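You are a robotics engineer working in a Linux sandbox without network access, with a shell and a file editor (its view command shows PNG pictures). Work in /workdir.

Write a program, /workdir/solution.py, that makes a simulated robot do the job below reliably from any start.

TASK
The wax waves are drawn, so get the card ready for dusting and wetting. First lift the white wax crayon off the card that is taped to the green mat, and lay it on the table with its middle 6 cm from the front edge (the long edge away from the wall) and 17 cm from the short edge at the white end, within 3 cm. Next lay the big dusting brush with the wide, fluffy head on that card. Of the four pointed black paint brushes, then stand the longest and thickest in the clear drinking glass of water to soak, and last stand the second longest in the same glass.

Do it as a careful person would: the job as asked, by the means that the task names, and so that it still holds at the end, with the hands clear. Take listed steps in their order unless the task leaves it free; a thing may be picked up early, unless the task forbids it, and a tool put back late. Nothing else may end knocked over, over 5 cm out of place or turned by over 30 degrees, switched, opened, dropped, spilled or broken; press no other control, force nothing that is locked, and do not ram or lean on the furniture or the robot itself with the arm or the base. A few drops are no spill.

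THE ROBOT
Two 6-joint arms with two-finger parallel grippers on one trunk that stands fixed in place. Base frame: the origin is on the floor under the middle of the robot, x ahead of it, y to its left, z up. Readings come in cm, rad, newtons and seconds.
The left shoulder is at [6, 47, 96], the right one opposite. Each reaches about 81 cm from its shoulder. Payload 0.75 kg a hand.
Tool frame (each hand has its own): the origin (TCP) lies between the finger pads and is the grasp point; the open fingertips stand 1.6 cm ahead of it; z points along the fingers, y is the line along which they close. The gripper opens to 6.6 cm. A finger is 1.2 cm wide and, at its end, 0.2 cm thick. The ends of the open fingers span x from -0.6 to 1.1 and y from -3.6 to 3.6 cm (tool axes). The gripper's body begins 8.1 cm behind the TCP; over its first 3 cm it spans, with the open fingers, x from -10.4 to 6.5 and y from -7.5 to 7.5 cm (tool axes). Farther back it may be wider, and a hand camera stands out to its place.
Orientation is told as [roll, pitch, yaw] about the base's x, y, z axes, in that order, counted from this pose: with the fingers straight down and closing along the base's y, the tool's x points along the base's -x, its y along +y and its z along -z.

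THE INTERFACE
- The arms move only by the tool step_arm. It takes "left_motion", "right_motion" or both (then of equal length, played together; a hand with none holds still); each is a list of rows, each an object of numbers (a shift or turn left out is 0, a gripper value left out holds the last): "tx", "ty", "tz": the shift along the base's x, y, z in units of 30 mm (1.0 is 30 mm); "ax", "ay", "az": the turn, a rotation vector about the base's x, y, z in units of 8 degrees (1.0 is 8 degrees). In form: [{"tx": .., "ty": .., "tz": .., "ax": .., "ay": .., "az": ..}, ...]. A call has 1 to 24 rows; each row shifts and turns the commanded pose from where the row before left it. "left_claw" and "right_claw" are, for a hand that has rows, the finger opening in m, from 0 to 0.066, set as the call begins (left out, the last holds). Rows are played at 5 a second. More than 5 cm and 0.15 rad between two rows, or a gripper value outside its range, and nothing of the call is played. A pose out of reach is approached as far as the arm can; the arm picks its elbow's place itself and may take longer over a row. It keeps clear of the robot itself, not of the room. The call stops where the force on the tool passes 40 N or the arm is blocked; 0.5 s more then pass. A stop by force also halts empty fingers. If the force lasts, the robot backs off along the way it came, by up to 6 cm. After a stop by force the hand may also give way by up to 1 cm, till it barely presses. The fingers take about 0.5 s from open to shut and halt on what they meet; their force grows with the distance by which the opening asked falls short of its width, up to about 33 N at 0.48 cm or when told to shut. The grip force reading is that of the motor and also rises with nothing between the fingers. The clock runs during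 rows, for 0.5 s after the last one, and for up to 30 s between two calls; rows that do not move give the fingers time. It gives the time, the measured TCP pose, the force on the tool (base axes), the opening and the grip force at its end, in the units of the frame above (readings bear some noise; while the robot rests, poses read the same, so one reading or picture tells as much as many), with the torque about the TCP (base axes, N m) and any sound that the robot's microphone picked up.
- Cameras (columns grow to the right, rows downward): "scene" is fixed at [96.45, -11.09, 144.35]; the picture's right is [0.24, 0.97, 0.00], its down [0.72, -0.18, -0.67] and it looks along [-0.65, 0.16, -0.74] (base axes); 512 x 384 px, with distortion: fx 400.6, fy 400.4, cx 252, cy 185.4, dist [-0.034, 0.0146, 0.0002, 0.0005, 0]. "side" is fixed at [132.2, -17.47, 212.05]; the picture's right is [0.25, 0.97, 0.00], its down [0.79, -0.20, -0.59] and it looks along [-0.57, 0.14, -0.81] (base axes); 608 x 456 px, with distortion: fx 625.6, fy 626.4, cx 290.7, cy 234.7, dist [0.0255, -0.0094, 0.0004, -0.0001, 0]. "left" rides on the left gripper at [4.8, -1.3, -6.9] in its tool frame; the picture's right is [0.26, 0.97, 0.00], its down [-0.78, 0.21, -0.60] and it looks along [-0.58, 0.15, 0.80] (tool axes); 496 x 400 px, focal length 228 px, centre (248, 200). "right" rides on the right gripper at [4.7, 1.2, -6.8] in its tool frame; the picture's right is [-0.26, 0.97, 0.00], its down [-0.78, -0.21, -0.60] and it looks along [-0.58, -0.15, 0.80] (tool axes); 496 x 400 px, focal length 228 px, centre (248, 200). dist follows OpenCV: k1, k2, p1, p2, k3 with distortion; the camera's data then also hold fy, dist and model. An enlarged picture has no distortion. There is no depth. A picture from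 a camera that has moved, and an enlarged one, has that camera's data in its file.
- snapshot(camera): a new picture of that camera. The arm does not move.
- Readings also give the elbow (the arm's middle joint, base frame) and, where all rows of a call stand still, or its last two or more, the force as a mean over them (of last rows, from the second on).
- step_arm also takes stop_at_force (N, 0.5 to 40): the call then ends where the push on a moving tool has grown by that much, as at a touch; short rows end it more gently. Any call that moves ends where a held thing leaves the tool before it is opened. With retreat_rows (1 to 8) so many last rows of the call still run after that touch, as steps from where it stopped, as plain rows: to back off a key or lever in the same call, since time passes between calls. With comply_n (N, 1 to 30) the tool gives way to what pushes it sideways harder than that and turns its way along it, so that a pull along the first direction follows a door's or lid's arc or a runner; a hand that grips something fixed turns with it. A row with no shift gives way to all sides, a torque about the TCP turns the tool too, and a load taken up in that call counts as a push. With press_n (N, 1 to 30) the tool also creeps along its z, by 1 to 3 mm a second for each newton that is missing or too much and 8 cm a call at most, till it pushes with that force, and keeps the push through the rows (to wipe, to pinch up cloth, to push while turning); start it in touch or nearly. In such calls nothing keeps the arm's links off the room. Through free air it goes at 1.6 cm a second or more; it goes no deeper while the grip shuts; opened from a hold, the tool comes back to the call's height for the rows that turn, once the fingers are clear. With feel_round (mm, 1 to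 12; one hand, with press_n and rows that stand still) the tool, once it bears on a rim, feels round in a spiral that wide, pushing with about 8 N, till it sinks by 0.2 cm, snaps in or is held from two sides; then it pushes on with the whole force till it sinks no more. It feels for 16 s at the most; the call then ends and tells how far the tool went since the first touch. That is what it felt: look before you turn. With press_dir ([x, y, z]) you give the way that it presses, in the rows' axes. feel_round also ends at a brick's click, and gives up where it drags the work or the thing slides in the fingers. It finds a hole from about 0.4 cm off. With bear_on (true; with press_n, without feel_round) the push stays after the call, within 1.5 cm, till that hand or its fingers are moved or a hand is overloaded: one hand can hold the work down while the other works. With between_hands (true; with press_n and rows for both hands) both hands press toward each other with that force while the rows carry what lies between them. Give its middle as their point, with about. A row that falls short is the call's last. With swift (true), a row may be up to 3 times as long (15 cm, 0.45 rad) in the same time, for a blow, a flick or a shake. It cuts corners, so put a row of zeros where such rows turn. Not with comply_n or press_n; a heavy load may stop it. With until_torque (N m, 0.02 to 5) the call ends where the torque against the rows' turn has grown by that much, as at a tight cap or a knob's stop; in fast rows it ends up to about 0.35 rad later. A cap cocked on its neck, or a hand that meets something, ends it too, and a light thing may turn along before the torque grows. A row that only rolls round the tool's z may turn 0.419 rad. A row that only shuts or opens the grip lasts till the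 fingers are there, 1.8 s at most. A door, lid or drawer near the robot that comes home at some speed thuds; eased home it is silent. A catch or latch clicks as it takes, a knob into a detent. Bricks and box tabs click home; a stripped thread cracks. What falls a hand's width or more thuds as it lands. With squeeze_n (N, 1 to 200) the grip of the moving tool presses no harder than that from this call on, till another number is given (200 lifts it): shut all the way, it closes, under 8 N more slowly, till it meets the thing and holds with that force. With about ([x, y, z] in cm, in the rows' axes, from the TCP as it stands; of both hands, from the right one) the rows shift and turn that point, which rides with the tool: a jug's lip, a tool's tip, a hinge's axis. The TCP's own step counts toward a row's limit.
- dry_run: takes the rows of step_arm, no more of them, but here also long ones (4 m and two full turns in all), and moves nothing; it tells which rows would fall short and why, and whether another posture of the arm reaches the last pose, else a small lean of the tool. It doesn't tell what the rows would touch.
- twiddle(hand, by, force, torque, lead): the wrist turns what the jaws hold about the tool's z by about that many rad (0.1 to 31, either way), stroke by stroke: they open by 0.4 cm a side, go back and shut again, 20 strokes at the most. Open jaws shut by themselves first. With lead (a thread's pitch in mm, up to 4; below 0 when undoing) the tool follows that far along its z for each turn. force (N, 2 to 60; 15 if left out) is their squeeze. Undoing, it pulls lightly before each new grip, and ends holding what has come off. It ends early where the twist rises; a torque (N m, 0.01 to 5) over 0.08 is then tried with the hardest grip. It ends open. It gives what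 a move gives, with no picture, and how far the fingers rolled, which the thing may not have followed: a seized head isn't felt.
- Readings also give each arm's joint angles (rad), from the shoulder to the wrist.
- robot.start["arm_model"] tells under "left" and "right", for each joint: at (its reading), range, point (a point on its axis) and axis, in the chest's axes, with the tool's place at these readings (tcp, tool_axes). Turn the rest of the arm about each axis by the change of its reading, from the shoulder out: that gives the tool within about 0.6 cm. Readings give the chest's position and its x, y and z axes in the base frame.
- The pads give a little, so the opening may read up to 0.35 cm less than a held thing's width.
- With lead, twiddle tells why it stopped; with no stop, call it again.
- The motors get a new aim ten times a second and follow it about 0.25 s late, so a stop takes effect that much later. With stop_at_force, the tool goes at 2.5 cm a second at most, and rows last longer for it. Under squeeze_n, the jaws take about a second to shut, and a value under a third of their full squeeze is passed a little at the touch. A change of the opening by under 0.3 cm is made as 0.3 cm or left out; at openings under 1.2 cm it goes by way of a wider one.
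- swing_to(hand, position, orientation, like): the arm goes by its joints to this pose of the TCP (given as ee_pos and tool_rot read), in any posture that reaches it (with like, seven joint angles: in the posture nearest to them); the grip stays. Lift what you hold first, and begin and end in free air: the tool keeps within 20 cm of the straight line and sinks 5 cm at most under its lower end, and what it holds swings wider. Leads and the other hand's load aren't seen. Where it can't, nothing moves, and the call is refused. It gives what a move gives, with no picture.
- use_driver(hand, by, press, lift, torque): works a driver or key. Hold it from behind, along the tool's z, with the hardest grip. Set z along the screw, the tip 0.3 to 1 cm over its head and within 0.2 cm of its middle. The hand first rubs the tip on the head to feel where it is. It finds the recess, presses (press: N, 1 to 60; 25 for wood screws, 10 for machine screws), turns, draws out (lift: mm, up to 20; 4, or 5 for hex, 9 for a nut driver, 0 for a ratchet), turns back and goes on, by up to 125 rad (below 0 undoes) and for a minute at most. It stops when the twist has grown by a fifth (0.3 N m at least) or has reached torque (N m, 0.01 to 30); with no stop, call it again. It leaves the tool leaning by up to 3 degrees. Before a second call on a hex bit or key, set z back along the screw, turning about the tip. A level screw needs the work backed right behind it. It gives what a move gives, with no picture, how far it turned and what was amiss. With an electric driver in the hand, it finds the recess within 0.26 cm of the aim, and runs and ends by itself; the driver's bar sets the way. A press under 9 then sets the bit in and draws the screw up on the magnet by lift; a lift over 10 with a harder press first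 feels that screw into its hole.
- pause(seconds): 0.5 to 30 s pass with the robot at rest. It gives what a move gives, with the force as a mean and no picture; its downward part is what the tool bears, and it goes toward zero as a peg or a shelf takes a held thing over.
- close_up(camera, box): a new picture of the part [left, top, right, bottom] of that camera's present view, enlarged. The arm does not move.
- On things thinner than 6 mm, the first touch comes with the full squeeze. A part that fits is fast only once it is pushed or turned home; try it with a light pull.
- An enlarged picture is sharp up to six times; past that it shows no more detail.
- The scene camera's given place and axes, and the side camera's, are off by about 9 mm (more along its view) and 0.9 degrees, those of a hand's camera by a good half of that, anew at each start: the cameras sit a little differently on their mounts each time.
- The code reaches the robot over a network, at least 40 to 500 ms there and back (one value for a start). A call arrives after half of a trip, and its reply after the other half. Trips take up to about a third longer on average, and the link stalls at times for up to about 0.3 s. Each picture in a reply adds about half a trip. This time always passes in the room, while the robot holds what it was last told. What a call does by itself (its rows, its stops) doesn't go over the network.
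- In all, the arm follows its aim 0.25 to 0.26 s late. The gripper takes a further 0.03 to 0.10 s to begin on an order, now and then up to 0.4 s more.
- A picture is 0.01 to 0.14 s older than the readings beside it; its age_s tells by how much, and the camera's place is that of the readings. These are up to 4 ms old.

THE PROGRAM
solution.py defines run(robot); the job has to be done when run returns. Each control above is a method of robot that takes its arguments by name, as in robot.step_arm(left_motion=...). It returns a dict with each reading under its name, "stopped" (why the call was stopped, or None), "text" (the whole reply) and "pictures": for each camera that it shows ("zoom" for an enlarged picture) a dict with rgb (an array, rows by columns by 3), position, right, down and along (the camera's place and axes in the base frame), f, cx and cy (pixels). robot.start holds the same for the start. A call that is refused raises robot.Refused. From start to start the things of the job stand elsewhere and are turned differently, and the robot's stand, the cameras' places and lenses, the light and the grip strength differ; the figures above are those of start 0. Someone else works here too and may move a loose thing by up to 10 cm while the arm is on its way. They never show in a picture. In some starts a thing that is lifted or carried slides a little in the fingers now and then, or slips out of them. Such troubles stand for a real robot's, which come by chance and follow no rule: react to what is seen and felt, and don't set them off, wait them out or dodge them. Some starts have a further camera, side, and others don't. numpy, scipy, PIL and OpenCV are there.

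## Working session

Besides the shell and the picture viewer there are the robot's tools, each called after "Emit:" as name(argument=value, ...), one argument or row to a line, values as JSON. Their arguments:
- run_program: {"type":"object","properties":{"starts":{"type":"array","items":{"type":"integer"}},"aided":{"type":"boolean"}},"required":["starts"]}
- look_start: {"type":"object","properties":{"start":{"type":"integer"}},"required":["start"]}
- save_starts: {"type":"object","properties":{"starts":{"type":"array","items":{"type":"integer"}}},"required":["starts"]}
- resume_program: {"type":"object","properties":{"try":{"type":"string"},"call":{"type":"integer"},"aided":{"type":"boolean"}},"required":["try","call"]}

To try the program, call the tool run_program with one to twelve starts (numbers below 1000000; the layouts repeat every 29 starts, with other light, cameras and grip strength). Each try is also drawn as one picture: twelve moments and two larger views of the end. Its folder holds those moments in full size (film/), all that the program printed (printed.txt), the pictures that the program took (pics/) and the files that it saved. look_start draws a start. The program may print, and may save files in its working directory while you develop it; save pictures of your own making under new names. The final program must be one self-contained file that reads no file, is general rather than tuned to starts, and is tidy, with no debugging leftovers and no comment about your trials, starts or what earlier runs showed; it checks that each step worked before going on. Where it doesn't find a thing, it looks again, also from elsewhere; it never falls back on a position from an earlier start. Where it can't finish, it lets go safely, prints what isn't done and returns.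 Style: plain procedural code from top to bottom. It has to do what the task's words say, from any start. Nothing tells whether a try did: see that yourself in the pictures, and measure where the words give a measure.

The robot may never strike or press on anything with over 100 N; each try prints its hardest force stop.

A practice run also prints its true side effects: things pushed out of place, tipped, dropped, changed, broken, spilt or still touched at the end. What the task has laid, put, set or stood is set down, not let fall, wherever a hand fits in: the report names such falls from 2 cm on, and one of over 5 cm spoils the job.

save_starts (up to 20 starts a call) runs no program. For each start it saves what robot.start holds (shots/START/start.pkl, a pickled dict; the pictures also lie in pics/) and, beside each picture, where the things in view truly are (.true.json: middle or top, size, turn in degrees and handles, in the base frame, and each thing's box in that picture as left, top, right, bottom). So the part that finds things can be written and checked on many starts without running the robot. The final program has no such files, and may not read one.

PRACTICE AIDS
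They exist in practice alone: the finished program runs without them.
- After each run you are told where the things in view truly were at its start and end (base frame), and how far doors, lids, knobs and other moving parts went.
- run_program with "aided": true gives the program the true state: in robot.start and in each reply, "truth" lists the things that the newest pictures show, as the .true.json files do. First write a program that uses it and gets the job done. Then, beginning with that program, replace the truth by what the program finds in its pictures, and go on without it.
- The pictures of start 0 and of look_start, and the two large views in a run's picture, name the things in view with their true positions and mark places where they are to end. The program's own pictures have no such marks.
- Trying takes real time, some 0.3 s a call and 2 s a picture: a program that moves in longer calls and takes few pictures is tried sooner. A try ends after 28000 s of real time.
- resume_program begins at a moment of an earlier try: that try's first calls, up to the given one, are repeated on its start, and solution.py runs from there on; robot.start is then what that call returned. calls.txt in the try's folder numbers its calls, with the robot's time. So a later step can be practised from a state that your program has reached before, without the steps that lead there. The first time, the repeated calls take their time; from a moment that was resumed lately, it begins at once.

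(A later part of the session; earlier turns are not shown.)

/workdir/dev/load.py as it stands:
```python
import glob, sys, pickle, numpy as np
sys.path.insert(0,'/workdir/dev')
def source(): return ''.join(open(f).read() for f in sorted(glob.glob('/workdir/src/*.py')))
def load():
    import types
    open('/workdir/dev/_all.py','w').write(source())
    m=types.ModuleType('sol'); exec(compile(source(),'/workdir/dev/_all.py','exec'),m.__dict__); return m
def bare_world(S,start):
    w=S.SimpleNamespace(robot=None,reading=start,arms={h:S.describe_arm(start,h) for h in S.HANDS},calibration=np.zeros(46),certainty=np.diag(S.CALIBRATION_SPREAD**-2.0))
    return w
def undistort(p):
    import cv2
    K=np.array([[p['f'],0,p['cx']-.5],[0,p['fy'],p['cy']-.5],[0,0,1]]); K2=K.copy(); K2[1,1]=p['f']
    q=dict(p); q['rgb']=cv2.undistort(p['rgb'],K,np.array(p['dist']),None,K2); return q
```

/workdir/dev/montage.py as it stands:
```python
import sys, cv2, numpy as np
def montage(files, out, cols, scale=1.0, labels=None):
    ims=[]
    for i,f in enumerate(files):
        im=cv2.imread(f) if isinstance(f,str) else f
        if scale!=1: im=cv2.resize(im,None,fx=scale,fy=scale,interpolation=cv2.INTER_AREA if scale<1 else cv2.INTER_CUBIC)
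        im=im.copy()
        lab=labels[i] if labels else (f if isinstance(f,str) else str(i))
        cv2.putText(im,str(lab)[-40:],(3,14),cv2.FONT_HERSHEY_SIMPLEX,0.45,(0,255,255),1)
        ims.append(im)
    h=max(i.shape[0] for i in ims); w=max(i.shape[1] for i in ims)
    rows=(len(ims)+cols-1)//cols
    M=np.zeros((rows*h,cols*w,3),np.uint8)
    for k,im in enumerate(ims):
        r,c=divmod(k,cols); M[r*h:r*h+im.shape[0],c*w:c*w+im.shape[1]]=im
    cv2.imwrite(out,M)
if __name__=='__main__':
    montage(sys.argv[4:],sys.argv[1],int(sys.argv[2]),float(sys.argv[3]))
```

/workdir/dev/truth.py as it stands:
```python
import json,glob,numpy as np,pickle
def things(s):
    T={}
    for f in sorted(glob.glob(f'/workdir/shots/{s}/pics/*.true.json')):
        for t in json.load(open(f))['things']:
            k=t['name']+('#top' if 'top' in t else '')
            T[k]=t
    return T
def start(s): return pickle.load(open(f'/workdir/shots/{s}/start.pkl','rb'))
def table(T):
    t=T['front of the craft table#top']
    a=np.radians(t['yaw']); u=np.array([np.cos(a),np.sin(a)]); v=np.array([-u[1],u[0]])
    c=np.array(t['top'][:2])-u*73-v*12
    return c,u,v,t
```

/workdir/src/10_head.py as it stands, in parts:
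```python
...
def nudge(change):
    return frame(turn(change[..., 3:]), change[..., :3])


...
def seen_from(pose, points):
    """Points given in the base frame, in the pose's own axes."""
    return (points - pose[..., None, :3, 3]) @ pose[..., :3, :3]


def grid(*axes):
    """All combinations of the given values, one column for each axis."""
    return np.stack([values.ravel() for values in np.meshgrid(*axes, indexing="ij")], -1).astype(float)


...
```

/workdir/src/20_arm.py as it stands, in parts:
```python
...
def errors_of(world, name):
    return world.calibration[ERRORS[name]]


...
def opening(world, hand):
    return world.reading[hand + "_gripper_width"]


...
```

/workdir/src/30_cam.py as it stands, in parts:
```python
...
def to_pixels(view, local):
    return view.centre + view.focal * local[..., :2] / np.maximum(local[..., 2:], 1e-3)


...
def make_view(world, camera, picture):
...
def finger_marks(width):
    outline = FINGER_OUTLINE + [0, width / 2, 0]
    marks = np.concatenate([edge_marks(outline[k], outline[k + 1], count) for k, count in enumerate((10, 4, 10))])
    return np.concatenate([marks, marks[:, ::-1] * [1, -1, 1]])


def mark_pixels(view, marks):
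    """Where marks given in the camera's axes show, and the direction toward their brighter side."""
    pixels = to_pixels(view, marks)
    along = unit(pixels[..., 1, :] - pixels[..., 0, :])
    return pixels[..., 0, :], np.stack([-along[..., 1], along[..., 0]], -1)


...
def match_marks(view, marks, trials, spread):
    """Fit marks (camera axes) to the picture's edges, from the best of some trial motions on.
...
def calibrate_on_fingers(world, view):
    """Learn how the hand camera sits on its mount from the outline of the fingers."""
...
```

View /workdir/dev/m1.png

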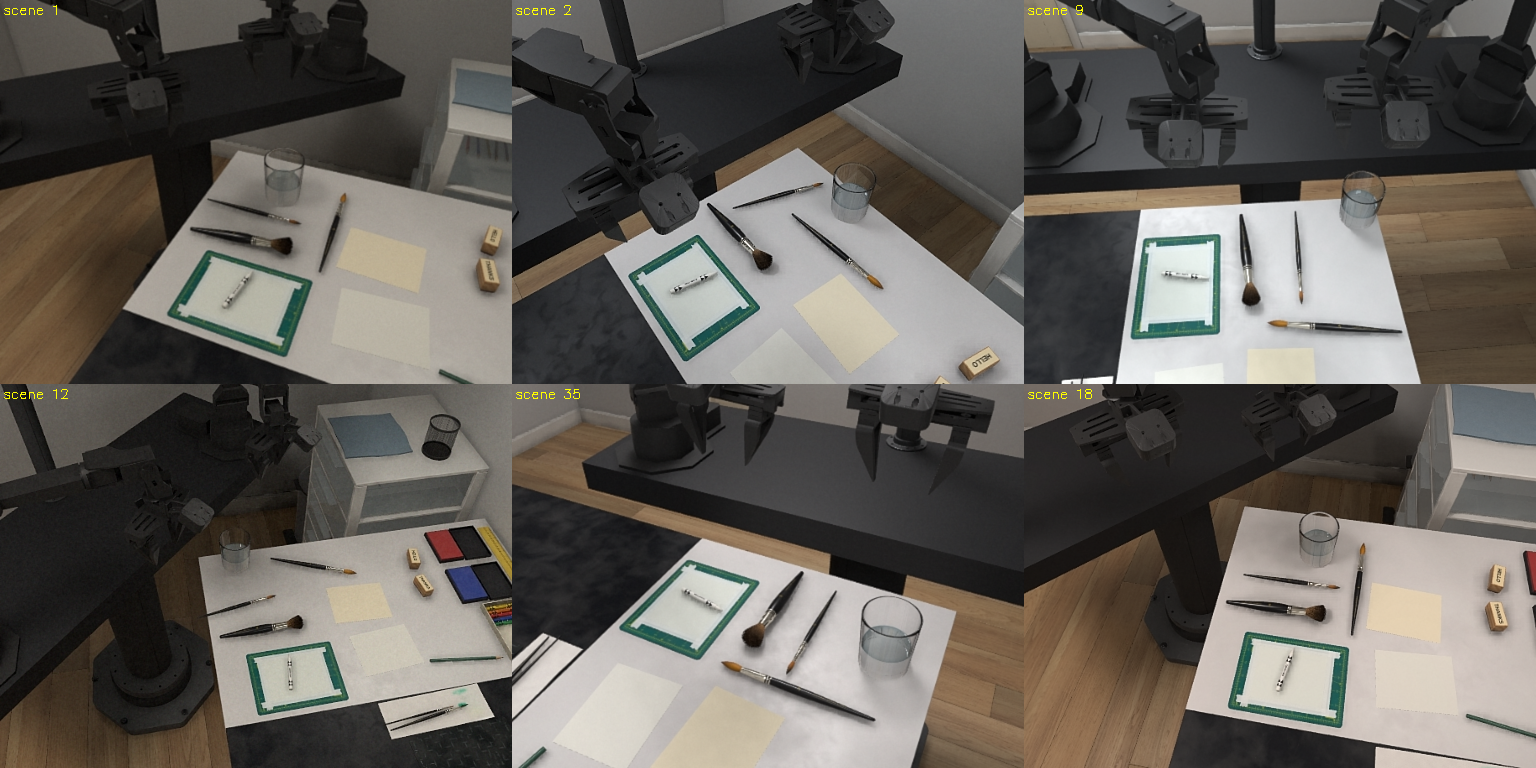

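View /workdir/dev/m2.png

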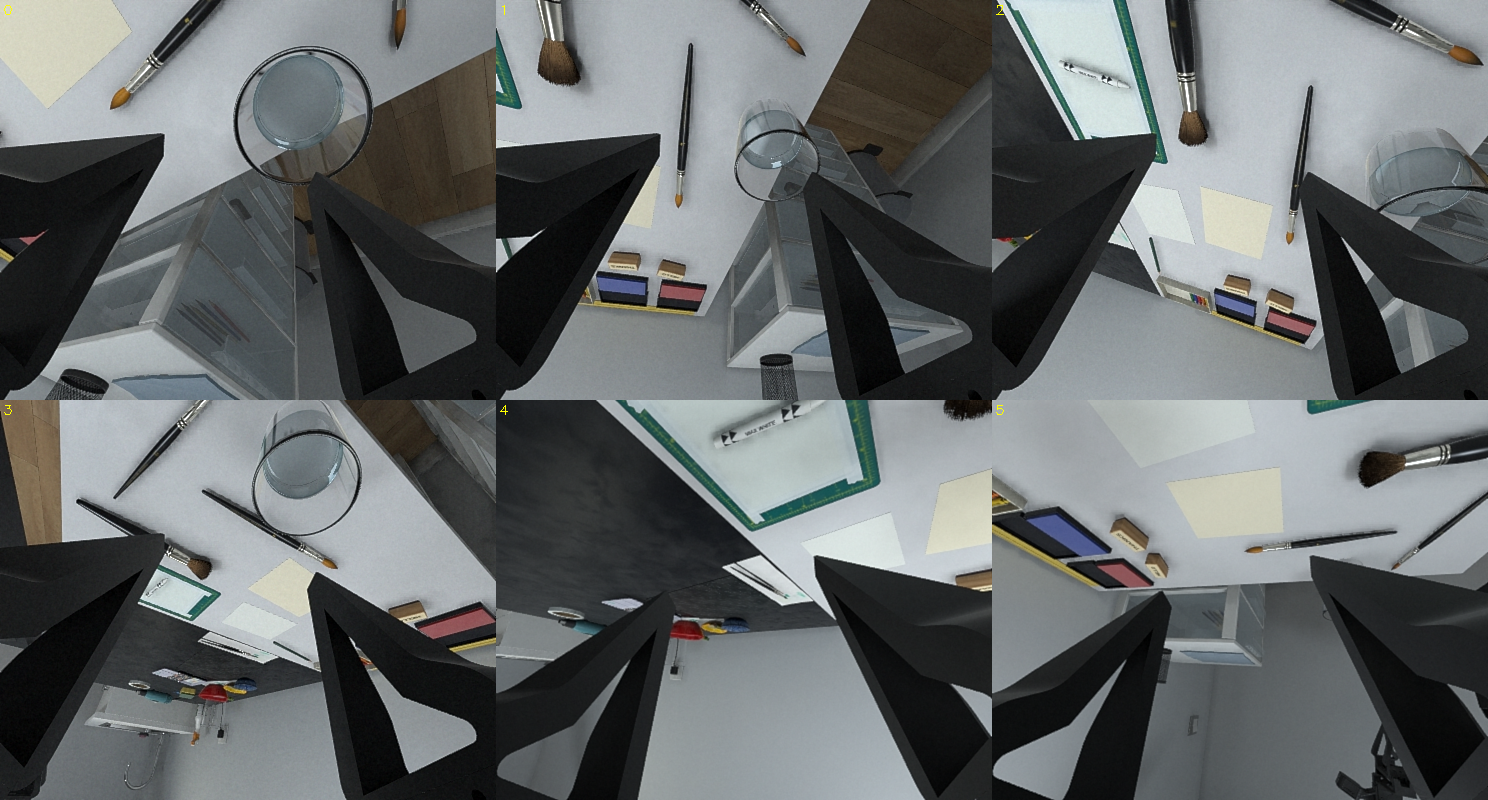

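```bash
cd /workdir && cat > dev/t_finger.py <<'E'
from load import *
import truth, cv2
from montage import montage
from scipy.optimize import least_squares
S=load()
ims=[]
data=[]
for s in range(40):
    d=truth.start(s); w=bare_world(S,d)
    for h in S.HANDS:
        v=S.make_view(w,h,d['pictures'][h]); data.append((s,h,w,v))
def draw(w,v,h,err):
    im=np.clip(v.rgb[...,::-1]*1.8,0,255).astype(np.uint8); k=3
    im=cv2.resize(im,None,fx=k,fy=k,interpolation=cv2.INTER_CUBIC)
    m=S.finger_marks(S.opening(w,h)); px=S.to_pixels(v,S.seen_from(w.arms[h].mount@S.nudge(err),m[:,0]))
    for p in px: cv2.circle(im,tuple(int(a*k) for a in p),2,(0,0,255),-1)
    return im[300:1000]
if __name__=='__main__':
    for s,h,w,v in data[:6]: ims.append(draw(w,v,h,np.zeros(6)))
    montage(ims,'dev/m1.png',2,0.55)
E
cd dev && python t_finger.py 2>&1 | tail; ls m1.png dev/m1.png
```

```text
m1.pngls: cannot access 'dev/m1.png': No such file or directory
```

```bash
cd /workdir && python dev/t_finger.py 2>&1 | tail; ls -la dev/m1.png
```

```text
-rw-r--r-- 1 agent agent 2125669 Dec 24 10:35 dev/m1.png
```

View /workdir/dev/m1.png

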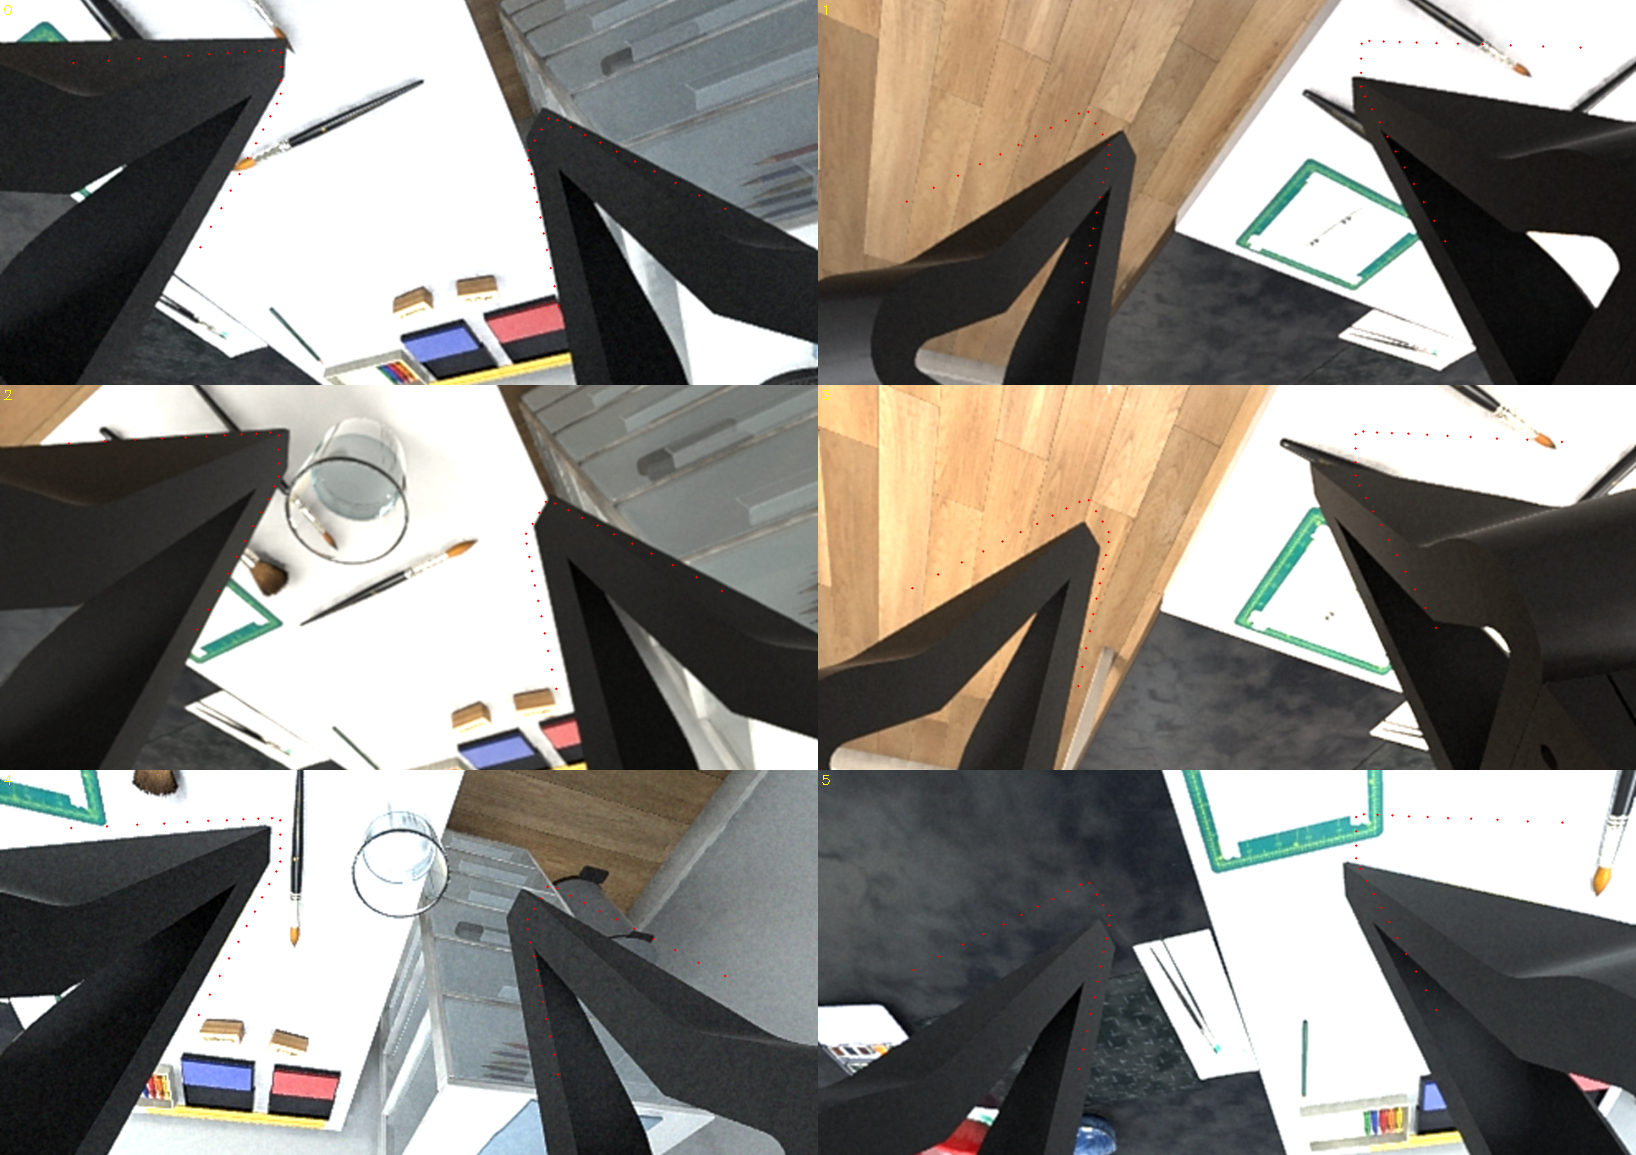

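```bash
cd /workdir && cat > dev/t_finger2.py <<'E'
from t_finger import *
from scipy.sparse import lil_matrix
def bare(v): return S.SimpleNamespace(**{**vars(v), "hidden": np.pad(np.zeros(np.subtract(v.hidden.shape, 2), bool), 1, constant_values=True)})
shifts = S.grid(*[np.arange(-1.4, 1.5, 0.2)] * 3, [0], [0], [0])
errs=np.zeros((len(data),6))
for it in range(4):
    obs=[]
    for i,(s,h,w,v) in enumerate(data):
        marks=S.finger_marks(S.opening(w,h))
        local=S.seen_from(w.arms[h].mount,marks)
        m,found,normals=S.match_marks(bare(v),local,shifts,np.array([2,2,2,.02,.02,.02]))
        if min(a.sum() for a in np.split(m,2))>=(8 if it==0 else 14): obs.append((i,m,found,normals))
    O0=S.FINGER_OUTLINE.copy()
    def res(x):
        S.FINGER_OUTLINE[:,:2]=x[:8].reshape(4,2); out=[(x[:8]-O0[:,:2].ravel())/1.0]
        for k,(i,m,found,normals) in enumerate(obs):
            s,h,w,v=data[i]; e=x[8+6*k:14+6*k]
            marks=S.finger_marks(S.opening(w,h))
            out.append(S.dot(S.to_pixels(v,S.seen_from(w.arms[h].mount@S.nudge(e),marks[m,0]))-found,normals)/0.7)
            out.append(e/np.array([.35]*3+[.008]*3))
        return np.concatenate(out)
    x0=np.r_[O0[:,:2].ravel(),np.concatenate([errs[o[0]] for o in obs])]
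    sp=lil_matrix((len(res(x0)),len(x0))); sp[:,:8]=1; r=8
    for k,o in enumerate(obs):
        n=o[1].sum()+6; sp[r:r+n,8+6*k:14+6*k]=1; r+=n
    sol=least_squares(res,x0,jac_sparsity=sp,x_scale='jac',max_nfev=15)
    res(sol.x); E=sol.x[8:].reshape(-1,6)
    for k,o in enumerate(obs): errs[o[0]]=E[k]
    print(it,len(obs),'matched mean',np.mean([o[1].sum() for o in obs]),'rms',np.sqrt(np.mean(sol.fun**2))*.7); print(S.FINGER_OUTLINE.round(3).tolist()); print(E.mean(0).round(3),E.std(0).round(3))
    print('per mark',np.mean([o[1] for o in obs],0).round(1))
    for hh in S.HANDS: print(hh, np.mean([errs[o[0]] for o in obs if data[o[0]][1]==hh],0).round(3))
print('failed',[data[i][:2] for i in range(80) if i not in [o[0] for o in obs]])
montage([draw(w,v,h,errs[i]) for i,(s,h,w,v) in enumerate(data[:6])],'dev/m1.png',2,0.55)
E
time python dev/t_finger2.py
```

```text
Traceback (most recent call last):
  File "/workdir/dev/t_finger2.py", line 22, in <module>
    x0=np.r_[O0[:,:2].ravel(),np.concatenate([errs[o[0]] for o in obs])]
                              ~~~~~~~~~~~~~~^^^^^^^^^^^^^^^^^^^^^^^^^^^
ValueError: need at least one array to concatenate

real	0m3.829s
user	0m3.402s
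sys	0m0.616s
```

```bash
cd /workdir && cat > dev/t3.py <<'E'
from t_finger import *
def bare(v): return S.SimpleNamespace(**{**vars(v), "hidden": np.pad(np.zeros(np.subtract(v.hidden.shape, 2), bool), 1, constant_values=True)})
shifts = S.grid(*[np.arange(-1.4, 1.5, 0.2)] * 3, [0], [0], [0])
s,h,w,v=data[0]
marks=S.finger_marks(S.opening(w,h)); local=S.seen_from(w.arms[h].mount,marks)
p,n=S.mark_pixels(v,local); print(np.c_[p,n].round(1)[::3])
print(S.match_marks(bare(v),local,shifts,np.array([2,2,2,.02,.02,.02]))[0]*1)
E
python dev/t3.py
```

```text
[[ 3.386e+02  2.855e+02  1.000e+00 -2.000e-01]
 [ 3.316e+02  2.517e+02  1.000e+00 -2.000e-01]
 [ 3.257e+02  2.226e+02  1.000e+00 -2.000e-01]
 [ 3.205e+02  1.973e+02  1.000e+00 -2.000e-01]
 [ 3.282e+02  1.786e+02  8.000e-01  5.000e-01]
 [ 3.460e+02  1.771e+02 -5.000e-01  9.000e-01]
 [ 3.739e+02  1.919e+02 -5.000e-01  9.000e-01]
 [ 4.096e+02  2.108e+02 -5.000e-01  9.000e-01]
 [ 1.215e+02  2.497e+02 -9.000e-01 -5.000e-01]
 [ 1.398e+02  2.155e+02 -9.000e-01 -5.000e-01]
 [ 1.550e+02  1.869e+02 -9.000e-01 -5.000e-01]
 [ 1.679e+02  1.628e+02 -9.000e-01 -5.000e-01]
 [ 1.702e+02  1.405e+02 -1.000e+00  0.000e+00]
 [ 1.572e+02  1.309e+02  1.000e-01  1.000e+00]
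 [ 1.268e+02  1.329e+02  1.000e-01  1.000e+00]
 [ 8.420e+01  1.356e+02  1.000e-01  1.000e+00]]
[0 0 0 0 0 0 0 0 0 0 0 0 0 0 1 0 0 0 0 0 0 0 0 1 0 0 0 0 0 0 0 0 0 0 0 1 0
 0 0 0 1 0 1 0 0 0 0 1]
```

```bash
cd /workdir && sed -i 's/^FINGER_OUTLINE = .*/FINGER_OUTLINE = np.array([[1.9, 1.9, -2.4], [1.1, 0.1, 1.6], [-0.1, 0.03, 1.6], [-1.6, 0.45, -2.4]])/' src/10_head.py && time python dev/t_finger2.py
```

```text
0 70 matched mean 37.52857142857143 rms 0.34594100309164927
[[1.633, 2.064, -2.4], [0.829, 0.332, 1.6], [-0.257, 0.099, 1.6], [-1.606, 0.446, -2.4]]
[ 0.074 -0.079  0.067  0.001 -0.001  0.001] [0.363 0.384 0.706 0.005 0.006 0.008]
per mark [0.8 0.9 1.  1.  0.9 1.  1.  0.9 1.  0.9 0.  0.  0.  0.2 0.9 0.9 1.  0.9
 1.  1.  1.  1.  1.  0.9 0.8 0.9 0.8 0.9 0.9 0.8 0.9 0.8 0.8 0.8 0.  0.
 0.  0.4 0.9 1.  1.  0.9 1.  1.  1.  1.  1.  0.9]
left [-0.008  0.01  -0.12   0.001 -0.001 -0.001]
right [ 0.182 -0.197  0.316  0.    -0.001  0.004]
1 64 matched mean 38.21875 rms 0.338975817113356
[[1.625, 2.096, -2.4], [0.824, 0.353, 1.6], [-0.121, 0.017, 1.6], [-1.484, 0.372, -2.4]]
[ 0.069 -0.058  0.064  0.001 -0.003  0.003] [0.338 0.363 0.701 0.005 0.006 0.008]
per mark [0.9 1.  1.  1.  0.9 0.9 1.  1.  1.  1.  0.  0.  0.  0.1 0.9 1.  1.  1.
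 1.  1.  1.  1.  1.  1.  0.9 0.9 0.9 0.9 0.9 0.9 1.  0.9 0.9 0.9 0.  0.
 0.  0.1 0.9 1.  1.  1.  1.  1.  1.  1.  1.  1. ]
left [ 0.028 -0.003 -0.069  0.001 -0.002  0.001]
right [ 0.137 -0.148  0.285 -0.001 -0.003  0.005]
2 67 matched mean 39.46268656716418 rms 0.3565095516292271
[[1.635, 2.031, -2.4], [0.815, 0.353, 1.6], [-0.112, 0.02, 1.6], [-1.464, 0.369, -2.4]]
[ 0.094 -0.069  0.07   0.001 -0.003  0.003] [0.347 0.395 0.73  0.005 0.006 0.009]
per mark [0.9 0.9 1.  1.  0.9 1.  1.  1.  1.  1.  0.  0.  0.  0.7 0.9 0.9 0.9 1.
 0.9 1.  1.  1.  1.  1.  0.8 1.  0.9 0.9 0.9 0.9 0.9 0.9 0.9 0.9 0.1 0.
 0.  0.8 0.8 1.  1.  1.  1.  1.  1.  1.  1.  1. ]
left [ 0.036  0.023 -0.115  0.002 -0.003  0.   ]
right [ 0.182 -0.206  0.342 -0.    -0.003  0.008]
3 66 matched mean 39.63636363636363 rms 0.3496815459396108
[[1.655, 1.98, -2.4], [0.826, 0.33, 1.6], [-0.095, 0.01, 1.6], [-1.462, 0.366, -2.4]]
[ 0.078 -0.063  0.068  0.001 -0.003  0.002] [0.355 0.372 0.725 0.005 0.006 0.008]
per mark [0.9 1.  1.  1.  1.  0.9 1.  1.  1.  1.  0.  0.  0.  0.8 0.9 0.9 0.9 1.
 0.9 1.  1.  1.  1.  1.  0.9 0.9 0.9 0.9 0.9 0.9 0.9 0.9 0.9 0.9 0.1 0.
 0.  0.8 0.9 1.  1.  1.  1.  1.  1.  1.  1.  1. ]
left [ 0.031  0.015 -0.1    0.002 -0.003 -0.   ]
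right [ 0.151 -0.183  0.326 -0.001 -0.003  0.006]
failed [(2, 'right'), (4, 'right'), (8, 'right'), (11, 'right'), (13, 'right'), (14, 'right'), (22, 'right'), (24, 'right'), (26, 'right'), (27, 'right'), (31, 'right'), (33, 'right'), (34, 'right'), (37, 'right')]
real	0m15.405s
user	0m13.673s
sys	0m1.927s
```

```bash
cd /workdir && python - <<'E'
import re
p='src/10_head.py'; s=open(p).read()
s=re.sub(r'FINGER_OUTLINE = .*','''FINGER_OUTLINE = np.array([[1.655, 1.98, -2.4], [0.826, 0.33, 1.6], [0.9, 0.01, 1.6], [-0.095, 0.01, 1.6], [-1.462, 0.366, -2.4]])''',s)
open(p,'w').write(s)
p='src/30_cam.py'; s=open(p).read()
s=s.replace("for k, count in enumerate((10, 4, 10))])","for k, count in ((0, 10), (2, 4), (3, 10))])")
open(p,'w').write(s)
p='dev/t_finger2.py'; s=open(p).read()
s=s.replace('x[:8]','x[:10]').replace('reshape(4,2)','reshape(5,2)').replace('x[8+6*k:14+6*k]','x[10+6*k:16+6*k]').replace('sp[:,:8]=1; r=8','sp[:,:10]=1; r=10').replace('sp[r:r+n,8+6*k:14+6*k]','sp[r:r+n,10+6*k:16+6*k]').replace('sol.x[8:]','sol.x[10:]').replace('else 14','else 18').replace('[.35]*3+[.008]*3','[.35,.35,.7]+[.008]*3').replace('max_nfev=15','max_nfev=40')
s=s.replace("shifts = S.grid(*[np.arange(-1.4, 1.5, 0.2)] * 3, [0], [0], [0])","shifts = S.grid(*[np.arange(-1.4, 1.5, 0.14)] * 2, np.arange(-2.1,2.2,.3), [0], [0], [0])")
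open(p,'w').write(s)
E
time python dev/t_finger2.py
```

```text
0 74 matched mean 43.270270270270274 rms 0.3275488707566313
[[1.625, 1.923, -2.4], [0.777, 0.327, 1.6], [2.408, 0.055, 1.6], [-0.194, 0.057, 1.6], [-1.535, 0.4, -2.4]]
[ 0.109 -0.059  0.152  0.001 -0.003  0.004] [0.366 0.406 0.823 0.005 0.006 0.011]
per mark [0.8 0.9 1.  1.  0.9 0.9 1.  1.  1.  1.  0.9 0.9 0.8 0.9 0.9 0.9 0.9 1.
 0.9 1.  1.  1.  1.  0.9 0.8 0.9 0.8 0.9 0.8 0.9 0.9 0.8 0.8 0.8 0.7 0.7
 0.7 0.7 0.8 1.  1.  1.  1.  1.  1.  1.  1.  1. ]
left [ 0.007  0.073 -0.15   0.001 -0.003 -0.001]
right [ 0.229 -0.215  0.509 -0.    -0.004  0.011]
1 55 matched mean 42.45454545454545 rms 0.2204954567373028
[[1.662, 1.853, -2.4], [0.849, 0.141, 1.6], [2.288, -0.031, 1.6], [-0.12, -0.043, 1.6], [-1.526, 0.335, -2.4]]
[-0.008 -0.018  0.096  0.     0.    -0.001] [0.313 0.318 0.561 0.005 0.003 0.005]
per mark [1.  0.9 1.  1.  0.9 1.  1.  0.9 1.  1.  0.  0.  1.  0.9 0.9 0.9 0.9 0.9
 0.9 1.  1.  1.  1.  1.  0.9 0.9 0.9 1.  1.  1.  1.  1.  1.  1.  0.  0.
 0.9 0.9 1.  1.  1.  1.  1.  1.  1.  1.  1.  1. ]
left [-0.007 -0.025  0.105  0.     0.    -0.001]
right [-0.009  0.001  0.072 -0.001 -0.001  0.   ]
2 55 matched mean 42.21818181818182 rms 0.21938692378547278
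[[1.662, 1.854, -2.4], [0.852, 0.132, 1.6], [2.335, -0.031, 1.6], [-0.12, -0.044, 1.6], [-1.527, 0.336, -2.4]]
[-0.009 -0.019  0.098  0.     0.    -0.001] [0.312 0.318 0.561 0.005 0.003 0.005]
per mark [1.  1.  1.  1.  0.9 1.  1.  0.9 1.  0.9 0.  0.  1.  0.9 0.9 0.9 0.9 0.9
 0.9 1.  1.  1.  1.  0.9 0.9 0.9 0.8 0.9 1.  1.  1.  1.  1.  1.  0.  0.
 0.9 0.9 1.  1.  1.  1.  1.  1.  1.  1.  1.  0.9]
left [-0.009 -0.026  0.106  0.     0.    -0.001]
right [-0.009  0.     0.075 -0.    -0.001  0.   ]
3 55 matched mean 42.21818181818182 rms 0.21891563152371782
[[1.668, 1.833, -2.4], [0.855, 0.119, 1.6], [2.413, -0.022, 1.6], [-0.117, -0.045, 1.6], [-1.522, 0.333, -2.4]]
[-0.009 -0.019  0.098  0.     0.    -0.001] [0.312 0.316 0.561 0.005 0.003 0.005]
per mark [1.  1.  1.  1.  0.9 1.  1.  0.9 1.  0.9 0.  0.  0.9 0.9 0.9 0.9 0.9 0.9
 0.9 1.  1.  1.  1.  0.9 0.9 0.9 0.8 0.9 1.  1.  1.  1.  1.  1.  0.  0.
 0.9 0.9 1.  1.  1.  1.  1.  1.  1.  1.  1.  0.9]
left [-0.009 -0.026  0.107  0.     0.    -0.001]
right [-0.008  0.001  0.075 -0.    -0.001  0.   ]
failed [(1, 'right'), (2, 'right'), (4, 'right'), (5, 'right'), (6, 'right'), (7, 'right'), (8, 'right'), (9, 'right'), (11, 'right'), (13, 'right'), (14, 'right'), (17, 'right'), (20, 'right'), (22, 'right'), (24, 'right'), (25, 'right'), (26, 'right'), (27, 'right'), (31, 'right'), (33, 'right'), (34, 'right'), (35, 'right'), (36, 'right'), (37, 'right'), (38, 'right')]
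real	0m43.884s
user	0m40.750s
sys	0m3.206s
```

View /workdir/dev/m1.png

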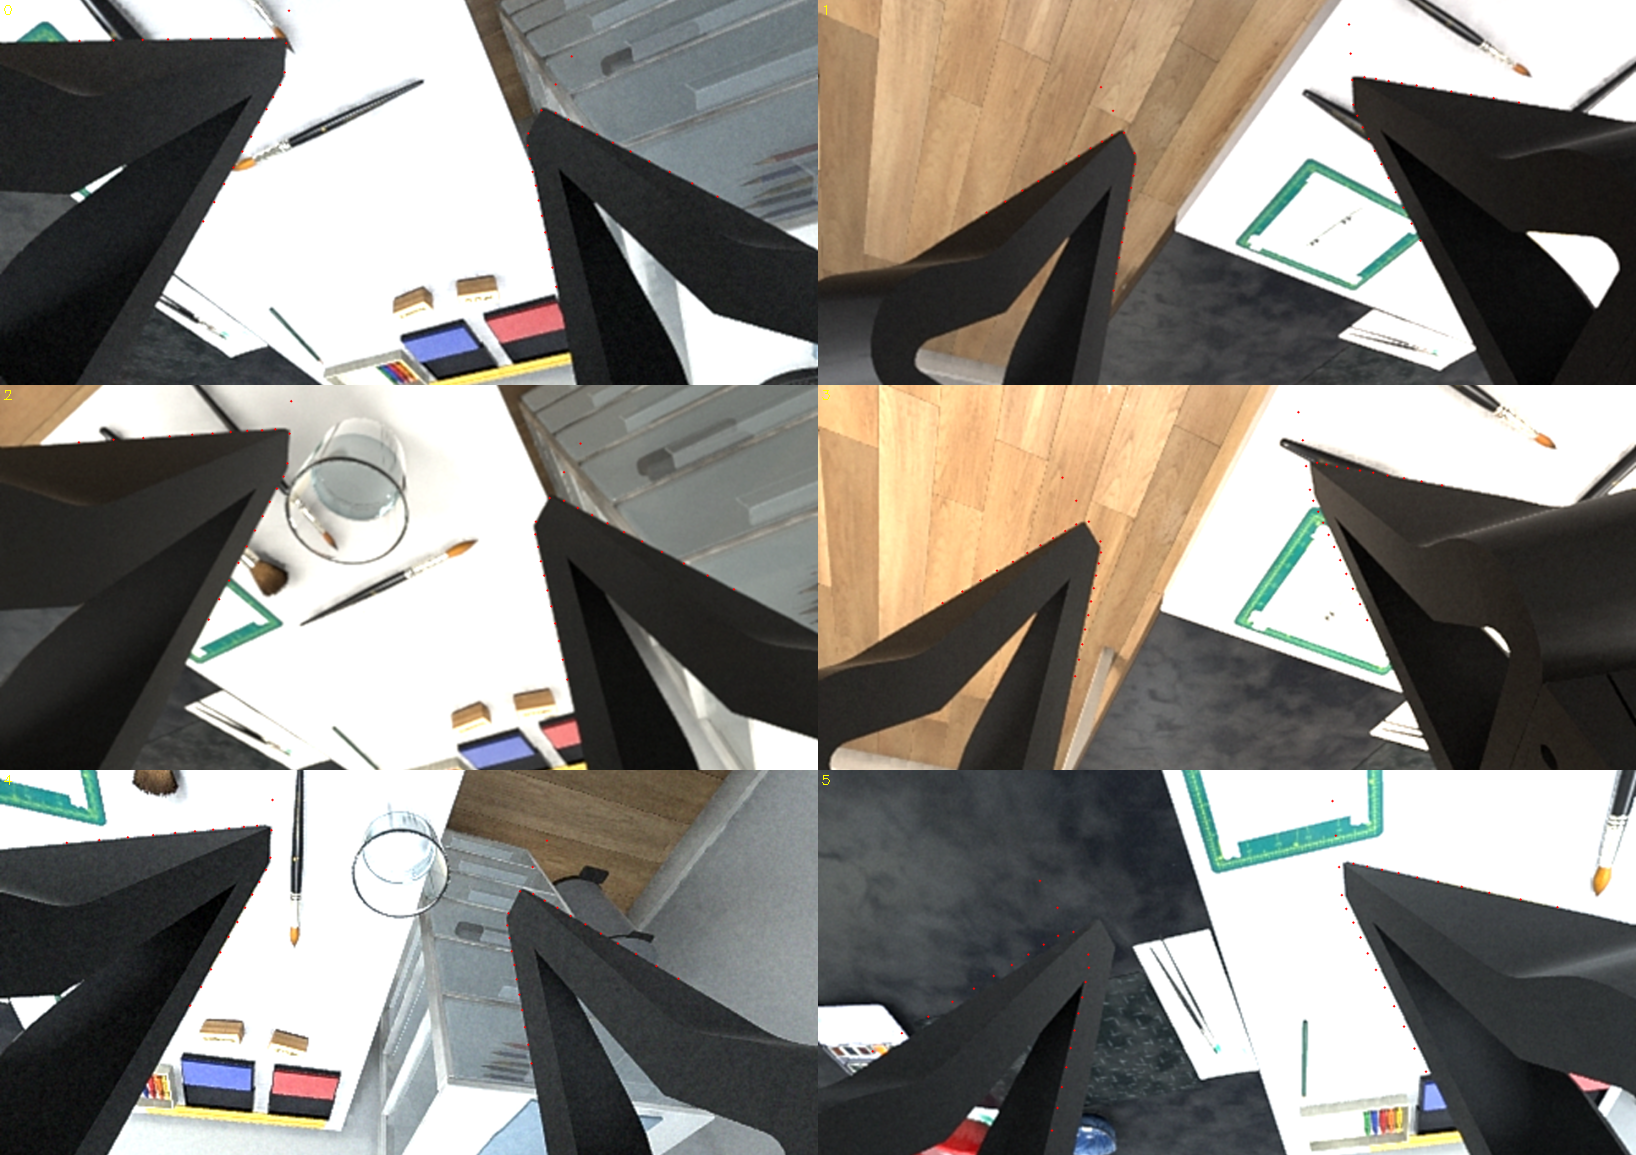

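```bash
cd /workdir && sed -i 's/^FINGER_OUTLINE = .*/FINGER_OUTLINE = np.array([[1.668, 1.833, -2.4], [0.855, 0.119, 1.6], [0.85, -0.036, 1.6], [-0.117, -0.045, 1.6], [-1.522, 0.333, -2.4]])/' src/10_head.py && cat > dev/t3.py <<'E'
from t_finger import *
def bare(v): return S.SimpleNamespace(**{**vars(v), "hidden": np.pad(np.zeros(np.subtract(v.hidden.shape, 2), bool), 1, constant_values=True)})
shifts = S.grid(*[np.arange(-1.4, 1.5, 0.14)] * 2, np.arange(-2.1,2.2,.3), [0], [0], [0])
bad=[]
for s,h,w,v in data:
    marks=S.finger_marks(S.opening(w,h)); local=S.seen_from(w.arms[h].mount,marks)
    m=S.match_marks(bare(v),local,shifts,np.array([2,2,2,.02,.02,.02]))[0]
    ok=S.calibrate_on_fingers(w,v)
    if h=='right':
        print(s,h,S.opening(w,h),[int(a.sum()) for a in np.split(m,2)],ok,S.errors_of(w,h)[:6].round(3),w.arms[h].mount[:3,3].round(2),w.arms[h].mount[:3,2].round(3),v.focal)
        if min(a.sum() for a in np.split(m,2))<18: bad.append(draw(w,v,h,S.errors_of(w,h)[:6]))
montage(bad[:6],'dev/m1.png',2,0.55)
E
python dev/t3.py
```

```text
0 right 6.6 [22, 24] True [-0.314 -0.216 -1.265  0.003 -0.    -0.006] [ 4.58  1.2  -6.86] [-0.577 -0.153  0.803] 227.6
1 right 6.59 [20, 24] True [ 0.675 -0.235 -1.029  0.006  0.     0.017] [ 4.72  1.29 -6.98] [-0.576 -0.152  0.803] 227.6
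2 right 6.59 [24, 9] False [0. 0. 0. 0. 0. 0.] [ 4.67  1.27 -7.02] [-0.575 -0.153  0.804] 227.6
3 right 6.6 [22, 24] True [-0.643  0.221 -0.217 -0.001 -0.001 -0.001] [ 4.72  1.31 -7.04] [-0.578 -0.154  0.802] 227.6
4 right 6.59 [20, 7] False [0. 0. 0. 0. 0. 0.] [ 4.71  1.21 -7.03] [-0.577 -0.152  0.803] 227.6
5 right 6.59 [21, 16] False [0. 0. 0. 0. 0. 0.] [ 4.8   1.36 -7.  ] [-0.578 -0.154  0.802] 227.6
6 right 6.6 [23, 15] False [0. 0. 0. 0. 0. 0.] [ 4.8   1.35 -7.04] [-0.577 -0.152  0.803] 227.6
7 right 6.6 [20, 15] True [ 0.476 -0.2    1.783 -0.007 -0.011  0.015] [ 4.69  1.32 -7.05] [-0.576 -0.151  0.804] 227.6
8 right 6.59 [20, 6] False [0. 0. 0. 0. 0. 0.] [ 4.83  1.16 -7.04] [-0.577 -0.15   0.803] 227.6
9 right 6.6 [19, 5] True [ 0.289 -0.509  1.513 -0.004 -0.009  0.014] [ 4.77  1.35 -7.03] [-0.576 -0.153  0.803] 227.6
10 right 6.59 [22, 24] True [ 0.265  0.256 -0.065  0.    -0.001  0.008] [ 4.85  1.31 -7.01] [-0.578 -0.154  0.801] 227.6
11 right 6.59 [20, 5] False [0. 0. 0. 0. 0. 0.] [ 4.75  1.34 -7.  ] [-0.576 -0.155  0.803] 227.6
12 right 6.59 [22, 24] True [ 0.147 -0.067  0.326 -0.    -0.     0.007] [ 4.75  1.31 -7.02] [-0.577 -0.153  0.803] 227.6
13 right 6.59 [21, 13] False [0. 0. 0. 0. 0. 0.] [ 4.88  1.24 -6.93] [-0.577 -0.151  0.803] 227.6
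14 right 6.59 [19, 2] False [0. 0. 0. 0. 0. 0.] [ 4.86  1.29 -7.03] [-0.575 -0.151  0.804] 227.6
15 right 6.6 [21, 23] True [ 0.249 -0.525  0.114 -0.     0.001  0.001] [ 4.75  1.31 -7.02] [-0.576 -0.154  0.803] 227.6
16 right 6.6 [23, 23] True [-0.216 -0.567  1.011  0.005  0.002 -0.006] [ 4.73  1.28 -7.03] [-0.576 -0.152  0.803] 227.6
17 right 6.6 [19, 16] False [0. 0. 0. 0. 0. 0.] [ 4.76  1.22 -7.  ] [-0.577 -0.154  0.802] 227.6
18 right 6.59 [21, 24] True [ 0.005  0.423 -0.191 -0.004 -0.005  0.   ] [ 4.78  1.21 -7.  ] [-0.577 -0.153  0.802] 227.6
19 right 6.59 [21, 24] True [ 0.033 -0.487 -0.376  0.005  0.002  0.004] [ 4.86  1.3  -7.  ] [-0.577 -0.153  0.802] 227.6
20 right 6.6 [22, 14] False [0. 0. 0. 0. 0. 0.] [ 4.77  1.21 -7.  ] [-0.577 -0.152  0.802] 227.6
21 right 6.61 [23, 24] True [ 2.580e-01  1.050e-01 -1.089e+00  1.000e-03  1.000e-03 -0.000e+00] [ 4.76  1.35 -6.98] [-0.577 -0.153  0.802] 227.6
22 right 6.6 [20, 7] False [0. 0. 0. 0. 0. 0.] [ 4.85  1.29 -7.01] [-0.578 -0.151  0.802] 227.6
23 right 6.6 [23, 24] True [ 0.205 -0.189  0.645  0.004 -0.002 -0.014] [ 4.8   1.31 -7.03] [-0.576 -0.152  0.803] 227.6
24 right 6.61 [20, 5] False [0. 0. 0. 0. 0. 0.] [ 4.84  1.33 -7.06] [-0.576 -0.155  0.803] 227.6
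25 right 6.6 [20, 8] False [0. 0. 0. 0. 0. 0.] [ 4.7   1.27 -7.02] [-0.576 -0.153  0.803] 227.6
26 right 6.6 [23, 7] False [0. 0. 0. 0. 0. 0.] [ 4.84  1.29 -7.02] [-0.577 -0.152  0.802] 227.6
27 right 6.59 [23, 10] False [0. 0. 0. 0. 0. 0.] [ 4.74  1.21 -7.03] [-0.578 -0.155  0.801] 227.6
28 right 6.6 [22, 24] True [-0.111  0.298  0.28  -0.007 -0.002  0.003] [ 4.72  1.32 -7.  ] [-0.577 -0.151  0.803] 227.6
29 right 6.6 [22, 24] True [ 0.162  0.039 -0.269  0.     0.001 -0.003] [ 4.77  1.35 -7.04] [-0.578 -0.153  0.802] 227.6
30 right 6.6 [23, 24] True [-0.071  0.369  0.672  0.001 -0.002  0.002] [ 4.82  1.2  -7.02] [-0.577 -0.153  0.802] 227.6
31 right 6.59 [19, 6] False [0. 0. 0. 0. 0. 0.] [ 4.71  1.32 -7.03] [-0.577 -0.154  0.802] 227.6
32 right 6.59 [22, 24] True [ 0.076  0.275  0.342 -0.001 -0.001  0.005] [ 4.79  1.35 -7.02] [-0.577 -0.152  0.802] 227.6
33 right 6.6 [19, 15] False [0. 0. 0. 0. 0. 0.] [ 4.88  1.24 -7.01] [-0.578 -0.153  0.802] 227.6
34 right 6.6 [19, 10] False [0. 0. 0. 0. 0. 0.] [ 4.71  1.27 -7.01] [-0.577 -0.153  0.802] 227.6
35 right 6.6 [15, 7] False [0. 0. 0. 0. 0. 0.] [ 4.79  1.19 -7.01] [-0.578 -0.153  0.802] 227.6
36 right 6.6 [21, 16] True [ 0.927 -0.526  0.947 -0.002 -0.007  0.021] [ 4.69  1.29 -7.03] [-0.576 -0.152  0.803] 227.6
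37 right 6.6 [24, 7] False [0. 0. 0. 0. 0. 0.] [ 4.79  1.34 -7.03] [-0.578 -0.153  0.802] 227.6
38 right 6.59 [24, 15] False [0. 0. 0. 0. 0. 0.] [ 4.77  1.29 -7.02] [-0.577 -0.151  0.803] 227.6
39 right 6.6 [22, 24] True [-1.930e-01  1.120e-01  1.166e+00 -9.000e-03  1.000e-03  8.000e-03] [ 4.76  1.16 -7.02] [-0.577 -0.152  0.802] 227.6
```

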